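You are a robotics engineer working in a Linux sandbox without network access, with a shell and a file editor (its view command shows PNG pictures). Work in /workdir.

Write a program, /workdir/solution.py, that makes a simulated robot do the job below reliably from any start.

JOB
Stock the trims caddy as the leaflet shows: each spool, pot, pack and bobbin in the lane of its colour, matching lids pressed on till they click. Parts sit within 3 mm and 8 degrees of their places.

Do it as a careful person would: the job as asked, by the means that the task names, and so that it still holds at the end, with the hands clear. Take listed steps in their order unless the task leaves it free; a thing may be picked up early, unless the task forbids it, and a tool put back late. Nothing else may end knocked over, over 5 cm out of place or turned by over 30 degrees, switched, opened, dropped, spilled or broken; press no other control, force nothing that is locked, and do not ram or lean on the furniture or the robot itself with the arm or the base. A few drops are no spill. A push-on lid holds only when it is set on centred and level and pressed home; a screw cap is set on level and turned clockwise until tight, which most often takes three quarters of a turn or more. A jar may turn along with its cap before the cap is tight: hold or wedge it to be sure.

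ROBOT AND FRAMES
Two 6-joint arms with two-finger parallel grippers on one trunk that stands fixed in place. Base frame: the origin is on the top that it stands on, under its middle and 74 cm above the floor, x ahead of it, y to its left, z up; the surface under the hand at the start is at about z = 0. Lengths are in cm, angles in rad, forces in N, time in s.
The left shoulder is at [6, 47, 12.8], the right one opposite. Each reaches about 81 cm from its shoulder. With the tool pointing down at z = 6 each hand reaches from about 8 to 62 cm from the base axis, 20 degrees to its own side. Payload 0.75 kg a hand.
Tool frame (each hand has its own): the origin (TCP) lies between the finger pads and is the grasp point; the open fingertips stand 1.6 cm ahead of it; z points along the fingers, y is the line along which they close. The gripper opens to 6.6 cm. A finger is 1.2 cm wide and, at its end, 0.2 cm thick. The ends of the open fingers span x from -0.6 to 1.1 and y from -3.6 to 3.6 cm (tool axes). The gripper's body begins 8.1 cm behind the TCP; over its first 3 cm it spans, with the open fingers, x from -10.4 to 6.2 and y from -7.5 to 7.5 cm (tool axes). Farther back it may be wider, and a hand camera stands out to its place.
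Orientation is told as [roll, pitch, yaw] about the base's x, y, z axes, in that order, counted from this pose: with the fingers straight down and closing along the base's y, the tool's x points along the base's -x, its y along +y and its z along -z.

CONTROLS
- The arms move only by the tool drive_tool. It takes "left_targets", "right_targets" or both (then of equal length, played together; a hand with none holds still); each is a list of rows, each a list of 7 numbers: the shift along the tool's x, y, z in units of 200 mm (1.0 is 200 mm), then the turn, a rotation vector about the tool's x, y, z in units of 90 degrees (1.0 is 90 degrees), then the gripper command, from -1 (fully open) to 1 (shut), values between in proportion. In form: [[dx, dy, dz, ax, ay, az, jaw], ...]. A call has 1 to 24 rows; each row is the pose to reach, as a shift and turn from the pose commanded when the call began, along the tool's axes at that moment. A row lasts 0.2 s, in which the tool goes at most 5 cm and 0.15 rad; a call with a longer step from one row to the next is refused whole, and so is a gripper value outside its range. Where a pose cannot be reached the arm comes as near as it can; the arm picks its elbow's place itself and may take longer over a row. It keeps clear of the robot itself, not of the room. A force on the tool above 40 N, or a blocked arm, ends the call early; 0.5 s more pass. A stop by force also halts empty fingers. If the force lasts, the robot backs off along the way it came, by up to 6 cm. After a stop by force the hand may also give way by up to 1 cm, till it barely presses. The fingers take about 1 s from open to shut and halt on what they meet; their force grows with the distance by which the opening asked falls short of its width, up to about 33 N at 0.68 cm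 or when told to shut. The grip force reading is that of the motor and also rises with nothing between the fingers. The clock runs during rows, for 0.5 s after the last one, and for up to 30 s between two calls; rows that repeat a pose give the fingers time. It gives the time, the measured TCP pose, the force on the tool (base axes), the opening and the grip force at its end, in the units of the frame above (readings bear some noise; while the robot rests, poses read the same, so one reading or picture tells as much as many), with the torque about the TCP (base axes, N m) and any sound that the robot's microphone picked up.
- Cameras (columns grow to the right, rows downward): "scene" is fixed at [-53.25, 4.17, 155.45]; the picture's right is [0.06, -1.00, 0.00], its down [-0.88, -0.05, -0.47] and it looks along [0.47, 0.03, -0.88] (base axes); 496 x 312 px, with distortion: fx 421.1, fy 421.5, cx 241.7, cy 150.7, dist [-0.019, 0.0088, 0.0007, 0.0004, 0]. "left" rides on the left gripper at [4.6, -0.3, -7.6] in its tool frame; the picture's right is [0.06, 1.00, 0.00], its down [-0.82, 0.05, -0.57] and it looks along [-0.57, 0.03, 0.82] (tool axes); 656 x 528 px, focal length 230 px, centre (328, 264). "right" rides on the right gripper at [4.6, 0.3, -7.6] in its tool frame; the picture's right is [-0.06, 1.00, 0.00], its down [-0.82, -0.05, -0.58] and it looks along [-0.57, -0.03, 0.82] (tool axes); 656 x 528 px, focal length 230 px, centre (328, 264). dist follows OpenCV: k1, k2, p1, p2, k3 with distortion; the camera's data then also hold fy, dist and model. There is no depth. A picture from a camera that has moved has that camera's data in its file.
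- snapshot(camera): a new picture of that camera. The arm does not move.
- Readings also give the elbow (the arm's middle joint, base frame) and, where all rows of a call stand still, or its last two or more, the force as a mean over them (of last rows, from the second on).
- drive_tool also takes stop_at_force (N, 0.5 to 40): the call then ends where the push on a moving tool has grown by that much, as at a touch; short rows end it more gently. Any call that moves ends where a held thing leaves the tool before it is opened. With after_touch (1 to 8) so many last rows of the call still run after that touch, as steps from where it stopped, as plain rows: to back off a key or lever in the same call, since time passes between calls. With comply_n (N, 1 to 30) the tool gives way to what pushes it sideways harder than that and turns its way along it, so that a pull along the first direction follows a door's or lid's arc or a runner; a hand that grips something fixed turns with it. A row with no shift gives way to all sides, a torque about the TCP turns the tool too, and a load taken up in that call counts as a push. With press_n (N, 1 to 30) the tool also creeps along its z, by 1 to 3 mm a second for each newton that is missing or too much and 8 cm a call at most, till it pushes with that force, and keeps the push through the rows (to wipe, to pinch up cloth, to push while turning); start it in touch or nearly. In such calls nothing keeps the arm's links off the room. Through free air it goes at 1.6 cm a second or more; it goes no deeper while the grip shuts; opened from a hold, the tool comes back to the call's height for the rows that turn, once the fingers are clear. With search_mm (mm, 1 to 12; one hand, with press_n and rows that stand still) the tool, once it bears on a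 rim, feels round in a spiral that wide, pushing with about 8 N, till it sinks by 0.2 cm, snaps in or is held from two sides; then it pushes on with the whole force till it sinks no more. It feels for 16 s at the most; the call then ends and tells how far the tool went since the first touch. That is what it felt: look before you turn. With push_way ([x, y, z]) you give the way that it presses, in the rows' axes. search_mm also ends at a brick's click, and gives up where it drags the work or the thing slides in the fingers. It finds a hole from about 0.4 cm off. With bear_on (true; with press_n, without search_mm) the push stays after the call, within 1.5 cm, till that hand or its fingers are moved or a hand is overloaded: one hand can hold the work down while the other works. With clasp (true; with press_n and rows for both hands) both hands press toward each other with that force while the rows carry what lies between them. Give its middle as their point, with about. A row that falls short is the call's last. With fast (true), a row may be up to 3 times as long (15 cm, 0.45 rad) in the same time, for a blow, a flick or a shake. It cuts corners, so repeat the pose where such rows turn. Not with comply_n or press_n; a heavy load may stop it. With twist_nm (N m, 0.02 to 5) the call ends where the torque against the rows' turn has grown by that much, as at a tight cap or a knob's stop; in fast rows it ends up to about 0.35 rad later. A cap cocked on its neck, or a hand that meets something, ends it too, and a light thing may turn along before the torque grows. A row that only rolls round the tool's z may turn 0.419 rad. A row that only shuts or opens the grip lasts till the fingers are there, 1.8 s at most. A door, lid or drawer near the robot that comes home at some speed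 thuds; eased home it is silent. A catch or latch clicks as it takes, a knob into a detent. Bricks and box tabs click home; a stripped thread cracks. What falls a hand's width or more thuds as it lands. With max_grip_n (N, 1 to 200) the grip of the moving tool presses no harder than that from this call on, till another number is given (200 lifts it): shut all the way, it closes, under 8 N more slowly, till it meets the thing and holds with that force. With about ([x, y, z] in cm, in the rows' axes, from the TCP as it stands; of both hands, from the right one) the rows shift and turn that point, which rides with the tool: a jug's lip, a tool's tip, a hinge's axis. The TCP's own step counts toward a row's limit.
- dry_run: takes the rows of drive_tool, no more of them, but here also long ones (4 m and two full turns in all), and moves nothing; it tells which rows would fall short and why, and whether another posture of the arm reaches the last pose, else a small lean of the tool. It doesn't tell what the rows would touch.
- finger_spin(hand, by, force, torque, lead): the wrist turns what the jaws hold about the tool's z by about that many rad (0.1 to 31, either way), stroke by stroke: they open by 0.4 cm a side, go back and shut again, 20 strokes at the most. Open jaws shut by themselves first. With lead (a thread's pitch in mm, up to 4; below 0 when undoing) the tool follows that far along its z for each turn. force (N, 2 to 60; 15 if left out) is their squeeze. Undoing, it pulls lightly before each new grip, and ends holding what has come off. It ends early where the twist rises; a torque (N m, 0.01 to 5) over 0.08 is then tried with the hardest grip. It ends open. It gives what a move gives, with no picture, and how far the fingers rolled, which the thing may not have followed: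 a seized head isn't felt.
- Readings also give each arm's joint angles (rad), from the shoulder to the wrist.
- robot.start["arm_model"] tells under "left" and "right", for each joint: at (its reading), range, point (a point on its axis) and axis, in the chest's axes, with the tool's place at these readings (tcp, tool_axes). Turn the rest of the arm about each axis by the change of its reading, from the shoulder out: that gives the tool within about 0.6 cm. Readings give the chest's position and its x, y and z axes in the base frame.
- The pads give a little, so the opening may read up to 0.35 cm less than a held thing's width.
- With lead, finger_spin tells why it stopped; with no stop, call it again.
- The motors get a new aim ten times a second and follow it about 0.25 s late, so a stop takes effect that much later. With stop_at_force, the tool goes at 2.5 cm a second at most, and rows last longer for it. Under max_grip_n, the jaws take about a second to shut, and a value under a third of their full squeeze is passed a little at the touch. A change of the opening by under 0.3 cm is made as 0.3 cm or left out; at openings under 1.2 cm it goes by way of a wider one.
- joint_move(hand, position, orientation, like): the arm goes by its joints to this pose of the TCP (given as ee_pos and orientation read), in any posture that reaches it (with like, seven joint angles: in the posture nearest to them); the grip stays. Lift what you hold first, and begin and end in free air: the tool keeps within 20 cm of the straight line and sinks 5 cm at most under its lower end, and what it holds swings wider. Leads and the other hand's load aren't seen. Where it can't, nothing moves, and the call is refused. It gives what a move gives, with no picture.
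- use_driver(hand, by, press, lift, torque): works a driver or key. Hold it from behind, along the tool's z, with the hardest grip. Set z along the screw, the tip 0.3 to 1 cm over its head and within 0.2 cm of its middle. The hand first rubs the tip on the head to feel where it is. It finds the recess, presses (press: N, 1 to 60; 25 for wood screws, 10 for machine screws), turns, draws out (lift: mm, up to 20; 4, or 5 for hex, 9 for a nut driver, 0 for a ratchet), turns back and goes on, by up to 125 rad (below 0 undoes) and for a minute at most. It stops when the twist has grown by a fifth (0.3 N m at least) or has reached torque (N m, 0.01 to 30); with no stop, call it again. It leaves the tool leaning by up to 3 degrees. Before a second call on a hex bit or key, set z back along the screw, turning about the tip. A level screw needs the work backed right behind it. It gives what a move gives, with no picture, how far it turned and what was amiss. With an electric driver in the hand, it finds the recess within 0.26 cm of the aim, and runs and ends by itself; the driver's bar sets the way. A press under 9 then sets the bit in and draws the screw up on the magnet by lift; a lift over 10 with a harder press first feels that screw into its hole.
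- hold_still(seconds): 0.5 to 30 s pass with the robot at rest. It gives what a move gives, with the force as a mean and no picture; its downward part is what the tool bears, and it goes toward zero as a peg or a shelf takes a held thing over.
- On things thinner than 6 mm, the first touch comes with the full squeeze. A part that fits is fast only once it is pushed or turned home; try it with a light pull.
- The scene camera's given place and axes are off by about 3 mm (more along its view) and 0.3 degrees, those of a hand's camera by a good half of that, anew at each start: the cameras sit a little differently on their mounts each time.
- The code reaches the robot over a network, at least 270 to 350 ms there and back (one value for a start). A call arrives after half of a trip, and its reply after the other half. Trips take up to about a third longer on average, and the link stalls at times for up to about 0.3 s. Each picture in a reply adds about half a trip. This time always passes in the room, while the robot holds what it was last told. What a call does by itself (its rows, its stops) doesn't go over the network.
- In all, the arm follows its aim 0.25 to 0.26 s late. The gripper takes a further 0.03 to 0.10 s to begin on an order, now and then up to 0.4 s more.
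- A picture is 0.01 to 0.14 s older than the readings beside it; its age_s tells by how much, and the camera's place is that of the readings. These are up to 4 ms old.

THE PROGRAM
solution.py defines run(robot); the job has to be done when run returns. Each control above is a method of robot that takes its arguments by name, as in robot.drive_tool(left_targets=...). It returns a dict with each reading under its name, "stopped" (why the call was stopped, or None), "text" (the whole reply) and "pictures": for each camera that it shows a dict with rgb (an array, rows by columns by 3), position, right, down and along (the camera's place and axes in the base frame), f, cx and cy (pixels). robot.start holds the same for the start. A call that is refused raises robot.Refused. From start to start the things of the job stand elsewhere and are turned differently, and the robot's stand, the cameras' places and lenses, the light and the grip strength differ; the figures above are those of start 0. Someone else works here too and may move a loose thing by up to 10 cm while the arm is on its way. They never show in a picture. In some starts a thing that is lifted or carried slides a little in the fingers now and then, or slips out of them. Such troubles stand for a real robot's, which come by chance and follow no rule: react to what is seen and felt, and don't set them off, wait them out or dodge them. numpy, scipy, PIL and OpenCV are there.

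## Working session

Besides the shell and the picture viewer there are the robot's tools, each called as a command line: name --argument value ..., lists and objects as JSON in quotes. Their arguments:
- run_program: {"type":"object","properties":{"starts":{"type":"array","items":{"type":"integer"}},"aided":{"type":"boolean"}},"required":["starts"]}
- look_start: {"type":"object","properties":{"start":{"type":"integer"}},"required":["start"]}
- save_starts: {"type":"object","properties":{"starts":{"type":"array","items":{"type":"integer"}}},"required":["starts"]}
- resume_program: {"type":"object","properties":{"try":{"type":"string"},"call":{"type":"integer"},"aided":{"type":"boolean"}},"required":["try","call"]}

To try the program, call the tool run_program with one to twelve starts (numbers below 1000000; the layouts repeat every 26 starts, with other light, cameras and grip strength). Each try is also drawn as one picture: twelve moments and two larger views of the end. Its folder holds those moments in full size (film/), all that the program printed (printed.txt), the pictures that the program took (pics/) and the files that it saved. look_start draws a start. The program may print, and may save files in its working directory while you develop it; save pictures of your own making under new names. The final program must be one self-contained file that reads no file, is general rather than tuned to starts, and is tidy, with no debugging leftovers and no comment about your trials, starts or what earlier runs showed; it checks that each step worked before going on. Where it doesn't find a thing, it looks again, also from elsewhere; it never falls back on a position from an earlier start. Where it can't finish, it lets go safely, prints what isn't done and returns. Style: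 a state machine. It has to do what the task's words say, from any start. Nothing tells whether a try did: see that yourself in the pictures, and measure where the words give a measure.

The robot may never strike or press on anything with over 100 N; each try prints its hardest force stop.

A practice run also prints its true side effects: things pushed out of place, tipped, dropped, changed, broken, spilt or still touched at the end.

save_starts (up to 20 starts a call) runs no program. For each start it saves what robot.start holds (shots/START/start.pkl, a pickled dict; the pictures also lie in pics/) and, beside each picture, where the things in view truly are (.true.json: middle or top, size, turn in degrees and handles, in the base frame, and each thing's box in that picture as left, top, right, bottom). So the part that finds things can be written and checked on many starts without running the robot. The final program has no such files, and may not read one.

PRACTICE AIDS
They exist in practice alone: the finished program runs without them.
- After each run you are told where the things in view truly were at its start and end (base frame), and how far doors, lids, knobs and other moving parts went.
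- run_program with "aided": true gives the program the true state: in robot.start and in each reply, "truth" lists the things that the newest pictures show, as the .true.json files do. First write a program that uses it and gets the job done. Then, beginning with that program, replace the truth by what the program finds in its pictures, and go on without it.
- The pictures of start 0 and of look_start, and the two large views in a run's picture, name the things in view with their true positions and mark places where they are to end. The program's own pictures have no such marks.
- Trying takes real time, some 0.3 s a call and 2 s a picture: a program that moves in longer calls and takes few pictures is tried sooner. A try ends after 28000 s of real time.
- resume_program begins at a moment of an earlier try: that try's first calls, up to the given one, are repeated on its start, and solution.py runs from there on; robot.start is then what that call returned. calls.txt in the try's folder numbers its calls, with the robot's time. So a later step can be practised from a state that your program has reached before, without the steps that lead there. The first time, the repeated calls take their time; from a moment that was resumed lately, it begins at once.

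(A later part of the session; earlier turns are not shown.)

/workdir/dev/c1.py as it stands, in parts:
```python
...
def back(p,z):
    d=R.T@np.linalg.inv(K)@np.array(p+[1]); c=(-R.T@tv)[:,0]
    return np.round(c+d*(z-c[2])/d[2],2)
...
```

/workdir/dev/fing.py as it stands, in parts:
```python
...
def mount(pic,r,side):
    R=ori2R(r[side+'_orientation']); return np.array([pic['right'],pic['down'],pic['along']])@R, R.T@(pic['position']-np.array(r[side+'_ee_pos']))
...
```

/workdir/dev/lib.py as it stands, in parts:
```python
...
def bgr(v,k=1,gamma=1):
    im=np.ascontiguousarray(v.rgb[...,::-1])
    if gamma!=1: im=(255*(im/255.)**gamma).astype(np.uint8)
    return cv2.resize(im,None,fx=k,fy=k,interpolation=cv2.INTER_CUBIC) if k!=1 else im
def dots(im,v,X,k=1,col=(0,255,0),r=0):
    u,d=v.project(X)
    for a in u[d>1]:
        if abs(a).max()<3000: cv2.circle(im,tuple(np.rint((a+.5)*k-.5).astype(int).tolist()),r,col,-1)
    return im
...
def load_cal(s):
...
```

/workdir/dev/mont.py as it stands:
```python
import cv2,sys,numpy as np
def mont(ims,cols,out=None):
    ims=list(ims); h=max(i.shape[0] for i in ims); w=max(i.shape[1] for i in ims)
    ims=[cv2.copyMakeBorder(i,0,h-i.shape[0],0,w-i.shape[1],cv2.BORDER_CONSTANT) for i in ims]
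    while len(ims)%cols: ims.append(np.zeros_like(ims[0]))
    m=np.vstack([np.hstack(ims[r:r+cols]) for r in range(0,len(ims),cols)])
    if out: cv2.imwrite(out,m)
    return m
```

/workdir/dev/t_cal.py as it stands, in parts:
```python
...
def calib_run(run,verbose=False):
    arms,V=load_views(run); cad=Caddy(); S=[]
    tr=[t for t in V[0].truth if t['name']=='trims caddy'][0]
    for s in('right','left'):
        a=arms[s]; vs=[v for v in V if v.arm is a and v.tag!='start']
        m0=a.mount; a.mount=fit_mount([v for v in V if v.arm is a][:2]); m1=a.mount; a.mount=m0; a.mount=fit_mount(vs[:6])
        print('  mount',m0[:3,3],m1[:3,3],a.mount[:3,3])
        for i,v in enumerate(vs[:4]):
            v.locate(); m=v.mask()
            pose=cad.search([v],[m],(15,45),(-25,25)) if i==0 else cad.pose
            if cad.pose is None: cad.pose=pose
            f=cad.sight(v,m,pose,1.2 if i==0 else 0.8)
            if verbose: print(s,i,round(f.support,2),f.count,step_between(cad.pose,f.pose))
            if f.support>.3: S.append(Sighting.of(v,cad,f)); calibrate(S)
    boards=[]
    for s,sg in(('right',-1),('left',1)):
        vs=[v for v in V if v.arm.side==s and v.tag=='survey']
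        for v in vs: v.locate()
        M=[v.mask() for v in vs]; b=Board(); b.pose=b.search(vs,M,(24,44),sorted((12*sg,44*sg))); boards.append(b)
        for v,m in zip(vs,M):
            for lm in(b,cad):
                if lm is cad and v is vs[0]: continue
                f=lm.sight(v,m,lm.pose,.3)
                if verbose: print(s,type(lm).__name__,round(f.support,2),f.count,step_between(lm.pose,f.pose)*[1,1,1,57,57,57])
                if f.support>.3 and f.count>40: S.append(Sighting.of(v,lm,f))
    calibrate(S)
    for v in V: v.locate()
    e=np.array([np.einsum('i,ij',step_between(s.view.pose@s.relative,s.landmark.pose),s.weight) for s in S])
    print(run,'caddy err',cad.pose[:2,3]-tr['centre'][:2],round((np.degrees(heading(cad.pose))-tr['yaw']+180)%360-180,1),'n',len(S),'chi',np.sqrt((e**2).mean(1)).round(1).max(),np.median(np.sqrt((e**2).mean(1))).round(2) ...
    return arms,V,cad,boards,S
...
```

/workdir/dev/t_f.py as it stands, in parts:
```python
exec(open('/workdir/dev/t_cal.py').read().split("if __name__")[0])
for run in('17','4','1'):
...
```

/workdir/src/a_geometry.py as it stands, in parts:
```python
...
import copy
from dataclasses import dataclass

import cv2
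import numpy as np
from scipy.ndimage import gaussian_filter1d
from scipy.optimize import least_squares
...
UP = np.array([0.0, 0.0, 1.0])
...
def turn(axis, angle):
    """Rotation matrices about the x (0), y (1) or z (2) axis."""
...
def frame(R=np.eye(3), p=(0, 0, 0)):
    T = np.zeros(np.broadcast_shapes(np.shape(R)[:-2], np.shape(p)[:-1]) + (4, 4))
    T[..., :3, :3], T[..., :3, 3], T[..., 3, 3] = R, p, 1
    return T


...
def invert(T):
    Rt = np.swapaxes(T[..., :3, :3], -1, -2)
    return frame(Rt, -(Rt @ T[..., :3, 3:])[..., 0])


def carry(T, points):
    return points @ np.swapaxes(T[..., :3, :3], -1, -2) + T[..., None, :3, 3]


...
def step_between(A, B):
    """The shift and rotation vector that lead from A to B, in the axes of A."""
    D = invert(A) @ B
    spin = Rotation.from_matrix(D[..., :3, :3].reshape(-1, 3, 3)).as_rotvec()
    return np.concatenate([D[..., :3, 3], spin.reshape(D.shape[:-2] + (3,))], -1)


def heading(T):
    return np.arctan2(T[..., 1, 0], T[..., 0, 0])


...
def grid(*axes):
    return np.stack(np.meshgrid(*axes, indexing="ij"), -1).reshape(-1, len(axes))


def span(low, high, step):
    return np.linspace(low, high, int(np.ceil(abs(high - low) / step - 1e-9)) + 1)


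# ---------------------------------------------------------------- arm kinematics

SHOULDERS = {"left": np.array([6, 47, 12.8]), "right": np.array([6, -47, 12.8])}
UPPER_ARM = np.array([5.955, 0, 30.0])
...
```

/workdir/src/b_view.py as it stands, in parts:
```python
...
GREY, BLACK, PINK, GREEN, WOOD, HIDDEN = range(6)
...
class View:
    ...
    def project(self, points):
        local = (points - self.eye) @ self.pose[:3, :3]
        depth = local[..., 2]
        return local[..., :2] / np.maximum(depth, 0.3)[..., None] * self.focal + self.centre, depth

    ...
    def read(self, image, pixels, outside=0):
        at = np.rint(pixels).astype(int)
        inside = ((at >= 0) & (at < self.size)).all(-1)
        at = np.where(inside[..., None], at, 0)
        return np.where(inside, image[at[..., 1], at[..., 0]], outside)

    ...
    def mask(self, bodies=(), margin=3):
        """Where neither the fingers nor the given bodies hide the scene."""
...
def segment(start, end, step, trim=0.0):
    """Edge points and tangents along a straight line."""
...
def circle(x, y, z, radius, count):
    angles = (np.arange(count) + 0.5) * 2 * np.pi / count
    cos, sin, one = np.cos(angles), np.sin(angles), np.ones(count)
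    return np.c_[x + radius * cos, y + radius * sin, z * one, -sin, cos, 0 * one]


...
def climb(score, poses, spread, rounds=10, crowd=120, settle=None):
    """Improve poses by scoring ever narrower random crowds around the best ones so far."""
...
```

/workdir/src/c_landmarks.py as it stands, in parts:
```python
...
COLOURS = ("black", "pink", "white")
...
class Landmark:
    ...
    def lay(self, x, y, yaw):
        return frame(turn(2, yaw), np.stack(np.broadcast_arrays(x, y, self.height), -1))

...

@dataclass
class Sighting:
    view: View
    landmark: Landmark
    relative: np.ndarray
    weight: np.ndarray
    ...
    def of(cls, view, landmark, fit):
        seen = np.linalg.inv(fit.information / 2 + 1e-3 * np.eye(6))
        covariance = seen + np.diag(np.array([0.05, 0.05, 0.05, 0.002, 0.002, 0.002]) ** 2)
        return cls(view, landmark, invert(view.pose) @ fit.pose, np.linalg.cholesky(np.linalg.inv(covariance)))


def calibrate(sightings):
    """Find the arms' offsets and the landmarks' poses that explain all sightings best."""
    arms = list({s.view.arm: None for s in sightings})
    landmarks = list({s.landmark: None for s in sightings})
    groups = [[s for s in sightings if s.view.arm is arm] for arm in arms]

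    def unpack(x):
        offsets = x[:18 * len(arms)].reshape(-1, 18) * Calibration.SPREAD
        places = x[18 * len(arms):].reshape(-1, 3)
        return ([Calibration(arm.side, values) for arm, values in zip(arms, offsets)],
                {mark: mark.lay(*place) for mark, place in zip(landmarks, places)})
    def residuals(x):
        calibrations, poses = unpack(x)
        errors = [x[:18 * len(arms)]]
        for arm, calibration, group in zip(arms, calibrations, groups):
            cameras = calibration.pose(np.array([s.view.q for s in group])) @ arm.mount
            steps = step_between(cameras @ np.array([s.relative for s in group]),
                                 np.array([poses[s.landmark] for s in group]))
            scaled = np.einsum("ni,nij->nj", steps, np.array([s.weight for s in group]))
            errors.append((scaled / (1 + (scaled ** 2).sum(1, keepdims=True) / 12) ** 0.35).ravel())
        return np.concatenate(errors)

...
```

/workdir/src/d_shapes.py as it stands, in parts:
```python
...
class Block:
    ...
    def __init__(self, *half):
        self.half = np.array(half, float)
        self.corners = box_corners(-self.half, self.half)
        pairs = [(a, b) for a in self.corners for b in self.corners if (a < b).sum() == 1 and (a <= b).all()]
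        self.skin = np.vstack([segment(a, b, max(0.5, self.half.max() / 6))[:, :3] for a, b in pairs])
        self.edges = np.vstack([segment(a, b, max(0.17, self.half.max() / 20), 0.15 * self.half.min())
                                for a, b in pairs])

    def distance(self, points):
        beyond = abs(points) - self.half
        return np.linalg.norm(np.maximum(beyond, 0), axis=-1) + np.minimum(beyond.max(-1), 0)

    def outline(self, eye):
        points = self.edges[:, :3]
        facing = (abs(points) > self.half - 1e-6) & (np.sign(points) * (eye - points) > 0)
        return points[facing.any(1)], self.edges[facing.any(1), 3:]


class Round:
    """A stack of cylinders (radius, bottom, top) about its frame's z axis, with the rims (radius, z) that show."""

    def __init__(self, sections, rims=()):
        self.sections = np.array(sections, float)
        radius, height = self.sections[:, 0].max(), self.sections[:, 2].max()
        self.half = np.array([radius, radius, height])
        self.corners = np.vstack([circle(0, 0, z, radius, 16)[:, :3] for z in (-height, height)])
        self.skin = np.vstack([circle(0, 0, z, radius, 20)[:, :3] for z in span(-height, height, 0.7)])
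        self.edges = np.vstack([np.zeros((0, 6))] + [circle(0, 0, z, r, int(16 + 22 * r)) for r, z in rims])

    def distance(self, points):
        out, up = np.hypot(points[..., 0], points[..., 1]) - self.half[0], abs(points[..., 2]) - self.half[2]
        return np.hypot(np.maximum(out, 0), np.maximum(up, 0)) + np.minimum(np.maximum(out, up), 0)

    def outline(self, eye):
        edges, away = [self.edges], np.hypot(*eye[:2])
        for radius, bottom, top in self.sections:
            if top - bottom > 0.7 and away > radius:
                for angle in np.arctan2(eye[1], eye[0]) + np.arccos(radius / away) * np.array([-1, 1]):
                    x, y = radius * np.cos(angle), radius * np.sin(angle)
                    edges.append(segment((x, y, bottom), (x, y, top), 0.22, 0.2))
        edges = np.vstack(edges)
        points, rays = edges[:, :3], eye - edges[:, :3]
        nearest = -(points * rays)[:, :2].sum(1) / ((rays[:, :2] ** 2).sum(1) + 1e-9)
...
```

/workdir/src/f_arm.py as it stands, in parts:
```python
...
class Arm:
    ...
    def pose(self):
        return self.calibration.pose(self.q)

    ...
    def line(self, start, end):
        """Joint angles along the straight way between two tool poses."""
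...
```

View /workdir/v/a.png

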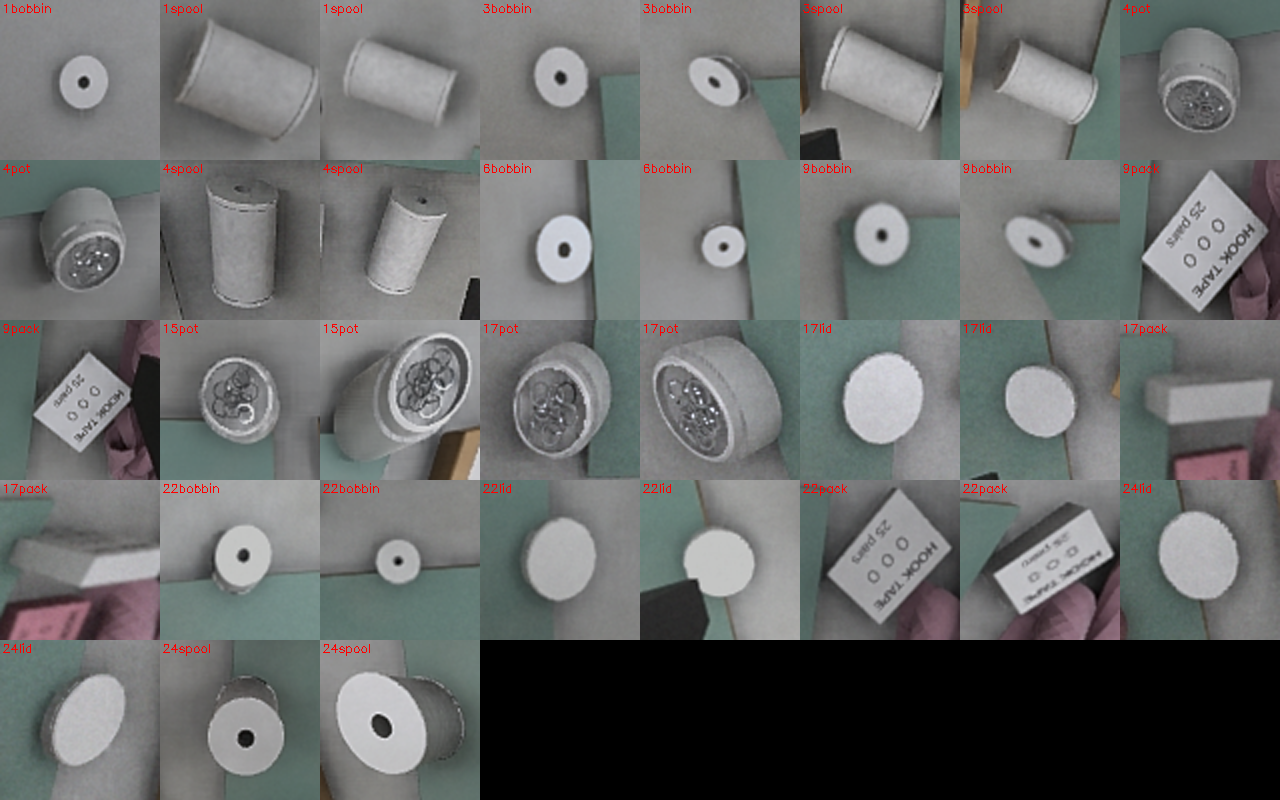

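```bash
cd /workdir && cat > /tmp/a.py <<'E'
exec(open('/workdir/dev/lib.py').read())
ims=[]
for s in (0,1,3,4,6,9,15,17,22,24):
    arms,V,cad,boards,T=load_cal(s)
    out={}
    for name,pts in [('cloth',[np.array([33.9+dx,boards[1].pose[1,3]+26.5+dy,3]) for dx in(-5,0,5) for dy in (-4,0)])]+[(k,[T[k,'pink'][0]]) for k in ('pack','spool')]:
        A=[]
        for v in V:
            if v.tag!='survey' or v.arm.side!='left': continue
            m=v.mask(); soft=cv2.GaussianBlur(v.rgb.astype(np.float32),(0,0),1.5)
            for p in pts:
                u,d=v.project(p); u=u.astype(int)
                if d<5 or not v.read(m,u[None])[0] or (u<12).any(): continue
                sl=np.s_[u[1]-7:u[1]+7,u[0]-7:u[0]+7]; c=soft[sl][(v.kinds[sl]==PINK)&(m[sl]>0)]; l=np.log(c+10)
                A.append(np.c_[l[:,0]-l[:,1],l[:,1]-l[:,2],c.mean(1)])
        A=np.vstack(A); ratio=-A[:,1]/A[:,0]
        out[name]='red %s ratio %s lev %s'%(np.percentile(A[:,0],[10,50,90]),np.percentile(ratio,[10,50,90]),np.percentile(A[:,2],[10,90]).round())
    print(s,*['\n   %s %s'%kv for kv in out.items()])
    if s in(15,17):
        vs=[v for v in V if v.tag=='survey' and v.arm.side=='left']; ims+= [bgr(vs[3]),bgr(vs[-1])]
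mont(ims,2,'v/a.png')
E
python /tmp/a.py
```

```text
0 
   cloth red [0.22 0.23 0.26] ratio [0.32 0.43 0.45] lev [ 69. 136.] 
   pack red [0.3  0.32 0.33] ratio [0.17 0.18 0.21] lev [62. 84.] 
   spool red [0.29 0.37 0.4 ] ratio [0.13 0.22 0.31] lev [ 73. 161.]
1 
   cloth red [0.22 0.23 0.25] ratio [0.37 0.42 0.46] lev [ 91. 143.] 
   pack red [0.33 0.34 0.35] ratio [0.21 0.27 0.3 ] lev [ 80. 145.] 
   spool red [0.33 0.35 0.37] ratio [0.18 0.23 0.29] lev [ 67. 135.]
3 
   cloth red [0.22 0.24 0.27] ratio [0.33 0.4  0.43] lev [ 57. 132.] 
   pack red [0.31 0.33 0.35] ratio [0.13 0.22 0.3 ] lev [ 57. 150.] 
   spool red [0.31 0.34 0.38] ratio [0.2  0.26 0.29] lev [ 74. 135.]
4 
   cloth red [0.23 0.25 0.27] ratio [0.35 0.42 0.47] lev [ 66. 128.] 
   pack red [0.33 0.34 0.35] ratio [0.21 0.31 0.33] lev [ 68. 150.] 
   spool red [0.34 0.36 0.38] ratio [0.19 0.25 0.3 ] lev [ 72. 129.]
6 
   cloth red [0.22 0.23 0.27] ratio [0.32 0.39 0.43] lev [ 57. 141.] 
   pack red [0.3  0.31 0.34] ratio [0.16 0.19 0.27] lev [ 63. 147.] 
   spool red [0.31 0.35 0.38] ratio [0.11 0.21 0.28] lev [ 64. 144.]
9 
   cloth red [0.23 0.24 0.28] ratio [0.34 0.42 0.45] lev [ 50. 122.] 
   pack red [0.33 0.35 0.36] ratio [0.16 0.23 0.3 ] lev [ 51. 139.] 
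   spool red [0.34 0.36 0.38] ratio [0.27 0.3  0.32] lev [119. 146.]
15 
   cloth red [0.21 0.23 0.26] ratio [0.33 0.42 0.45] lev [ 74. 123.] 
   pack red [0.3  0.32 0.33] ratio [0.28 0.29 0.3 ] lev [113. 139.] 
   spool red [0.33 0.36 0.37] ratio [0.19 0.22 0.26] lev [ 68. 139.]
17 
   cloth red [0.23 0.24 0.26] ratio [0.37 0.43 0.48] lev [ 81. 129.] 
   pack red [0.33 0.34 0.36] ratio [0.29 0.31 0.32] lev [117. 139.] 
   spool red [0.28 0.34 0.37] ratio [0.21 0.29 0.31] lev [ 76. 145.]
22 
   cloth red [0.22 0.24 0.27] ratio [0.38 0.45 0.49] lev [ 59. 129.] 
   pack red [0.3  0.34 0.35] ratio [0.18 0.28 0.33] lev [ 54. 145.] 
   spool red [0.34 0.36 0.38] ratio [0.2  0.24 0.31] lev [ 73. 141.]
24 
   cloth red [0.23 0.25 0.26] ratio [0.34 0.4  0.43] lev [ 63. 122.] 
   pack red [0.33 0.35 0.36] ratio [0.16 0.23 0.28] lev [ 61. 125.] 
   spool red [0.29 0.34 0.4 ] ratio [0.21 0.28 0.3 ] lev [ 73. 155.]
```

View /workdir/v/a.png

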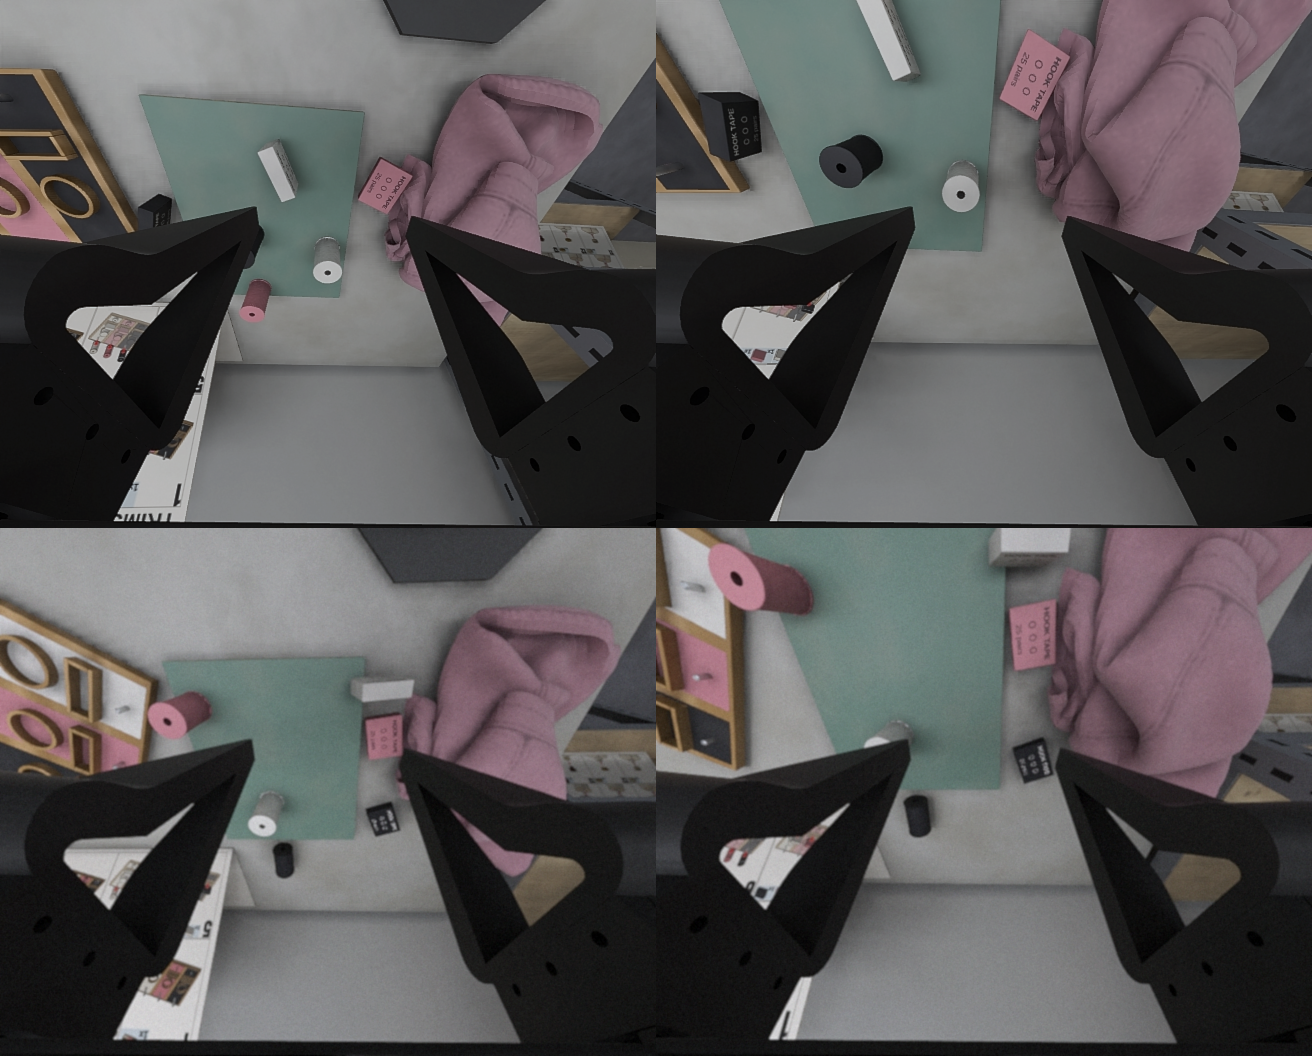

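```bash
cd /workdir && python - <<'E'
import re
s=open('src/d_shapes.py').read()
s=s.replace('''        self.edges = np.vstack([segment(a, b, max(0.17, self.half.max() / 20), 0.15 * self.half.min())
                                for a, b in pairs])

    def distance''','''        self.edges = np.vstack([segment(a, b, max(0.17, self.half.max() / 20), 0.15 * self.half.min())
                                for a, b in pairs])

    @cached_property
    def facets(self):
        """Small patches that tile its surface: middle, normal and area of each."""
        patches = []
        for axis, sign in product(range(3), (-1, 1)):
            cuts = [cells(-half, half, 0.55) for half in self.half]
            cuts[axis] = [sign * self.half[axis]]
            points = grid(*cuts)
            area = 4 * self.half.prod() / self.half[axis] / len(points)
            patches.append(np.c_[points, np.tile([*sign * np.eye(3)[axis], area], (len(points), 1))])
        return np.vstack(patches)

    def distance''')
s=s.replace('''        self.edges = np.vstack([np.zeros((0, 6))] + [circle(0, 0, z, r, int(16 + 22 * r)) for r, z in rims])
''','''        self.edges = np.vstack([np.zeros((0, 6))] + [circle(0, 0, z, r, int(16 + 22 * r)) for r, z in rims])

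    @cached_property
    def facets(self):
        radius, _, height = self.half
        area = np.pi * radius * (2 * radius + 4 * height) / 190
        ends, sides = round(np.pi * radius ** 2 / area), round(4 * np.pi * radius * height / area)
        order = np.arange(ends + sides) + 0.5
        spokes = turn(2, order * np.pi * (3 - 5 ** 0.5))[:, :, 0]
        disc = spokes[:ends] * radius * np.sqrt(order[:ends, None] / ends)
        wall = spokes[:sides] * radius + UP * height * (2 * order[:sides, None] / sides - 1)
        points = np.vstack([disc + height * UP, disc - height * UP, wall])
        normals = np.vstack([np.tile(UP, (ends, 1)), np.tile(-UP, (ends, 1)), spokes[:sides]])
        return np.c_[points, normals, np.full(len(points), area)]
''')
open('src/d_shapes.py','w').write(s)
s=open('src/a_geometry.py').read()
s=s.replace('''from dataclasses import dataclass
''','''from dataclasses import dataclass
from functools import cached_property
from itertools import product
''').replace("from scipy.ndimage import gaussian_filter1d","from scipy.ndimage import distance_transform_edt, gaussian_filter1d, map_coordinates")
s=s.replace('''

# ---------------------------------------------------------------- arm kinematics''','''

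def cells(low, high, step):
    bounds = span(low, high, step)
    return (bounds[1:] + bounds[:-1]) / 2


def ramp(values, low, high):
    return np.clip((values - low) / (high - low), 0, 1)


# ---------------------------------------------------------------- arm kinematics''')
open('src/a_geometry.py','w').write(s)
E
cat > /tmp/a.py <<'E'
exec(open('/workdir/dev/lib.py').read())
import json
for s in range(26):
    T={}
    for f in glob.glob(f'shots/{s}/pics/*.true.json'):
        j=json.load(open(f))
        for t in (j if isinstance(j,list) else j.get('things',j)): T[t['name']]=t
    if s<3: print([ (n,t['centre'],t['size'],t['yaw']) for n,t in T.items() if n.split()[-1] in('leaflet','shorts','board') or n.split()[0] not in COLOURS])
    print(s,[(n.split()[-1][:4],*t['centre'][:2],t['yaw']) for n,t in sorted(T.items()) if n.split()[-1] in('leaflet','shorts','board','caddy')])
arms,V,cad,boards,T=load_cal(4)
# top-down mosaic
xs=np.arange(-10,75,.125); ys=np.arange(75,-75,-.125)
P=grid(xs[::-1],ys,[0]); acc=np.zeros((len(P),3)); w=np.zeros(len(P))
for v in V:
    u,d=v.project(P); ok=(v.read(v.mask(),u)>0)&(d>3); k=ok*(v.eye[2]/np.linalg.norm(P-v.eye,axis=1))**14
    at=np.clip(np.rint(u).astype(int),0,v.size-1); acc+=v.rgb[at[:,1],at[:,0]]*k[:,None]; w+=k
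im=(acc/(w[:,None]+1e-30)).reshape(len(xs),len(ys),3)[...,::-1].astype(np.uint8).copy()
for x in range(-10,75,10): cv2.putText(im,str(x),(0,int((75-x)*8)),0,.4,(0,0,255)); cv2.line(im,(0,int((75-x)*8)),(1200,int((75-x)*8)),(0,0,255),1) if x%20==0 else 0
for y in range(-70,75,10): cv2.putText(im,str(y),(int((75-y)*8),675),0,.4,(0,0,255)); cv2.line(im,(int((75-y)*8),0),(int((75-y)*8),680),(0,0,255),1) if y%20==0 else 0
cv2.imwrite('v/a.png',im)
E
python /tmp/a.py
```

```text
[('trims caddy', [25.2, 10.7, 2.9], [25.0, 21.0, 5.8], -3.0)]
0 [('cadd', 25.2, 10.7, -3.0)]
[('trims caddy', [27.6, 5.3, 2.9], [25.0, 21.0, 5.8], -167.0)]
1 [('cadd', 27.6, 5.3, -167.0)]
[('trims caddy', [27.4, 1.6, 2.9], [25.0, 21.0, 5.8], -80.0), ('pot board', [35.5, -28.0, 0.4], [22.0, 27.0, 0.8], -90.0)]
2 [('boar', 35.5, -28.0, -90.0), ('cadd', 27.4, 1.6, -80.0)]
3 [('cadd', 32.2, -1.8, -91.0)]
4 [('cadd', 31.8, -0.8, -92.0)]
5 [('boar', 35.5, -28.0, -90.0), ('cadd', 32.0, -0.5, -90.0)]
6 [('cadd', 24.4, 5.9, 159.0)]
7 [('cadd', 34.7, 9.4, -91.0)]
8 [('cadd', 32.0, 9.5, -90.0)]
9 [('boar', 36.3, -28.0, -91.0), ('cadd', 33.2, 0.1, -92.0)]
10 [('cadd', 35.0, 8.4, -85.0)]
11 [('cadd', 32.0, -0.5, -90.0)]
12 [('cadd', 30.6, 2.1, 166.0)]
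13 [('boar', 34.5, -27.9, -87.0), ('cadd', 24.7, 0.2, -159.0)]
14 [('cadd', 33.6, -0.6, -92.0)]
15 [('cadd', 31.8, -0.4, -87.0)]
16 [('cadd', 24.3, -0.3, 1.0)]
17 [('cadd', 29.2, 1.8, 149.0)]
18 [('boar', 35.7, -23.8, -87.0), ('cadd', 31.7, 5.5, -91.0)]
19 [('boar', 36.3, 29.9, -89.0), ('cadd', 24.7, -1.2, -1.0)]
20 [('boar', 35.5, -28.0, -90.0), ('boar', 35.4, 26.9, -85.0), ('cadd', 33.5, -0.3, -87.0), ('leaf', 61.5, -0.5, -90.0)]
21 [('boar', 35.5, -28.0, -90.0), ('cadd', 27.6, 0.7, 3.0)]
22 [('boar', 35.5, -29.2, -89.0), ('cadd', 26.0, -0.2, 1.0)]
23 [('cadd', 33.2, 0.8, -173.0)]
24 [('cadd', 34.3, -9.0, -82.0)]
25 [('cadd', 23.6, 2.3, 178.0)]
```

View /workdir/v/a.png

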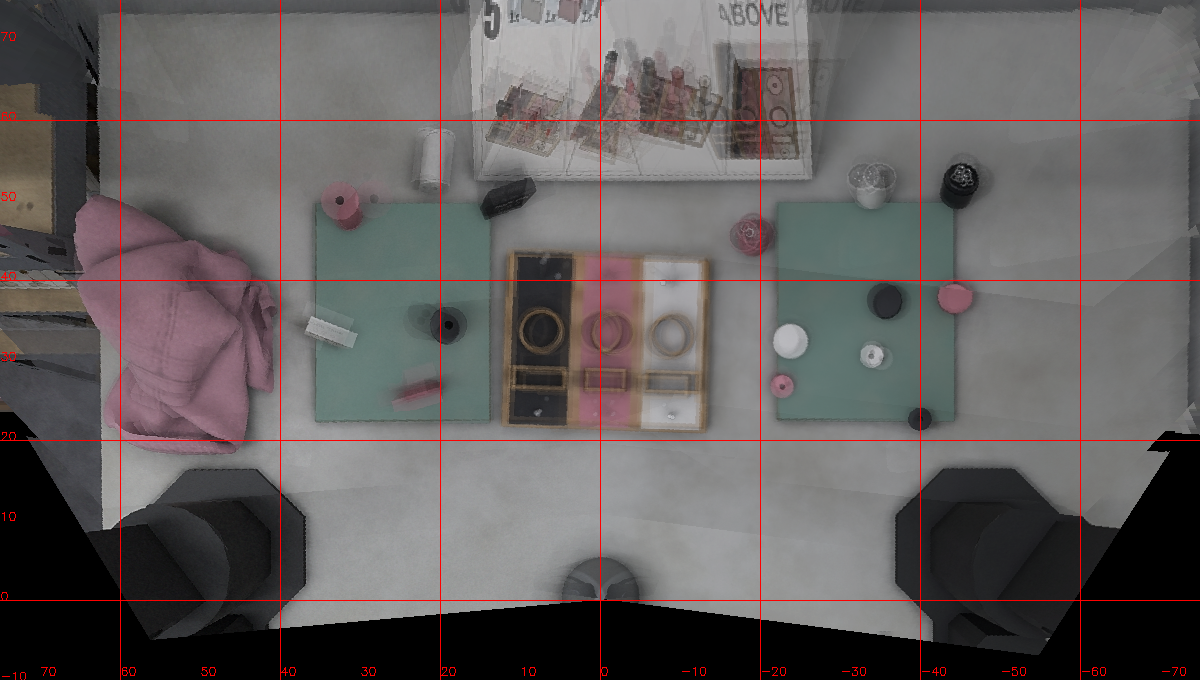

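```bash
cd /workdir && python - <<'E'
s=open('src/c_landmarks.py').read()
s=s.replace('''@dataclass
class Sighting:
    view: View
    landmark: Landmark
''','''class Leaflet(Landmark):
    """The white sheet that leans at the back. Its frame is at the middle of its foot, with x pointing behind it."""

    height, lean = 0.0, 0.47

    def likeness(self, views, masks, poses, thinning=1):
        """How much lighter the views are just inside its border than just outside."""
        foot, side = span(-20, 20, 1.5), span(1, 16, 1.5)
        inside = np.vstack([grid([0], foot, [0.4]), grid([0], [-20.6, 20.6], side)]) @ turn(1, self.lean).T
        outside = np.vstack([grid([-0.8], foot, [0]), grid([0], [-21.8, 21.8], side) @ turn(1, self.lean).T])
        total = np.zeros(len(poses))
        for view, mask in zip(views, masks):
            level = np.where((mask > 0) & (view.kinds == GREY), cv2.blur(view.rgb[..., 1], (3, 3)), np.nan)
            paper, around = (view.read(level, view.project(carry(poses, points[::thinning]))[0], np.nan)
                             for points in (inside, outside))
            total += np.nansum(np.clip(paper / around - 1.05, -0.1, 0.2), 1)
        return total

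    def search(self, views, masks, xs, ys):
        poses = self.lay(*grid(span(*xs, 0.7), span(*ys, 2.0), span(-0.15, 0.15, 0.05)).T)
        best = poses[np.argsort(-self.likeness(views, masks, poses, 2))[:12]]
        return climb(lambda T: self.likeness(views, masks, T), best, np.array([0.7, 2, 0, 0, 0, 0.03]), 8, 80)[0]


@dataclass
class Sighting:
    arm: object
    q: np.ndarray
    landmark: Landmark
''')
s=s.replace("return cls(view, landmark, invert","return cls(view.arm, view.q, landmark, invert")
s=s.replace("cls(view.arm, view.q, landmark, invert(view.pose) @ fit.pose, np.linalg.cholesky(np.linalg.inv(covariance)))","cls(view.arm, view.q, landmark, invert(view.pose) @ fit.pose,\n                   np.linalg.cholesky(np.linalg.inv(covariance)))")
s=s.replace("s.view.arm","s.arm").replace("s.view.q","s.q")
open('src/c_landmarks.py','w').write(s)
s=open('dev/t_cal.py').read().replace("step_between(s.view.pose@s.relative,s.landmark.pose)","step_between(s.arm.calibration.pose(s.q)@s.arm.mount@s.relative,s.landmark.pose)")
open('dev/t_cal.py','w').write(s)
E
cat > /tmp/a.py <<'E'
exec(open('/workdir/dev/lib.py').read())
ims=[]
for s in (0,1,3,4,6,9,15,17,22,24):
    arms,V,cad,boards,T=load_cal(s); C=pickle.load(open('/workdir/dev/cal%d.pkl'%s,'rb'))['truth']
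    vs=[v for v in V if v.tag=='survey' and v.eye[0]>25]; t=time.time()
    l=Leaflet(); M=[v.mask() for v in vs]; l.pose=l.search(vs,M,(40,62),(-18,18))
    print(s,len(vs),l.pose[:2,3],np.degrees(heading(l.pose)).round(1),C.get('trims caddy leaflet',{}).get('centre'),C.get('trims caddy leaflet',{}).get('yaw'),l.likeness(vs,M,l.pose[None]),round(time.time()-t,1))
    if s in(4,9):
        for v in (vs[2],vs[-3]):
            E=carry(l.pose@frame(turn(1,l.lean)),np.vstack([segment((0,-21,0),(0,21,0),1),segment((0,-21,0),(0,-21,29.7),1),segment((0,21,0),(0,21,29.7),1)])[:,:3])
            ims.append(dots(bgr(v),v,E,r=1))
mont(ims,2,'v/a.png')
E
python /tmp/a.py
```

```text
0 12 [47.94  9.45] 0.2 None None [43.39] 0.4
1 12 [53.03  3.95] -1.0 [61.5, 4.5, 13.3] -90.0 [49.93] 0.4
3 12 [51.59  4.24] 0.8 [60.8, 4.0, 13.3] -89.0 [46.17] 0.4
4 12 [52.66 -5.43] 0.3 [61.5, -5.5, 13.3] -90.0 [44.73] 0.4
6 12 [53.    4.96] 0.4 [61.5, 4.5, 13.3] -90.0 [49.29] 0.4
9 12 [52.51  0.26] 1.1 None None [51.05] 0.4
15 12 [53.1  -0.29] -0.4 None None [47.42] 0.4
17 12 [52.2  -2.72] -0.8 [61.4, -2.1, 13.3] -89.0 [48.85] 0.4
22 12 [52.06  3.02] -0.3 None None [48.5] 0.4
24 12 [ 51.91 -11.42] -1.4 [61.0, -11.2, 13.3] -91.0 [42.52] 0.4
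```

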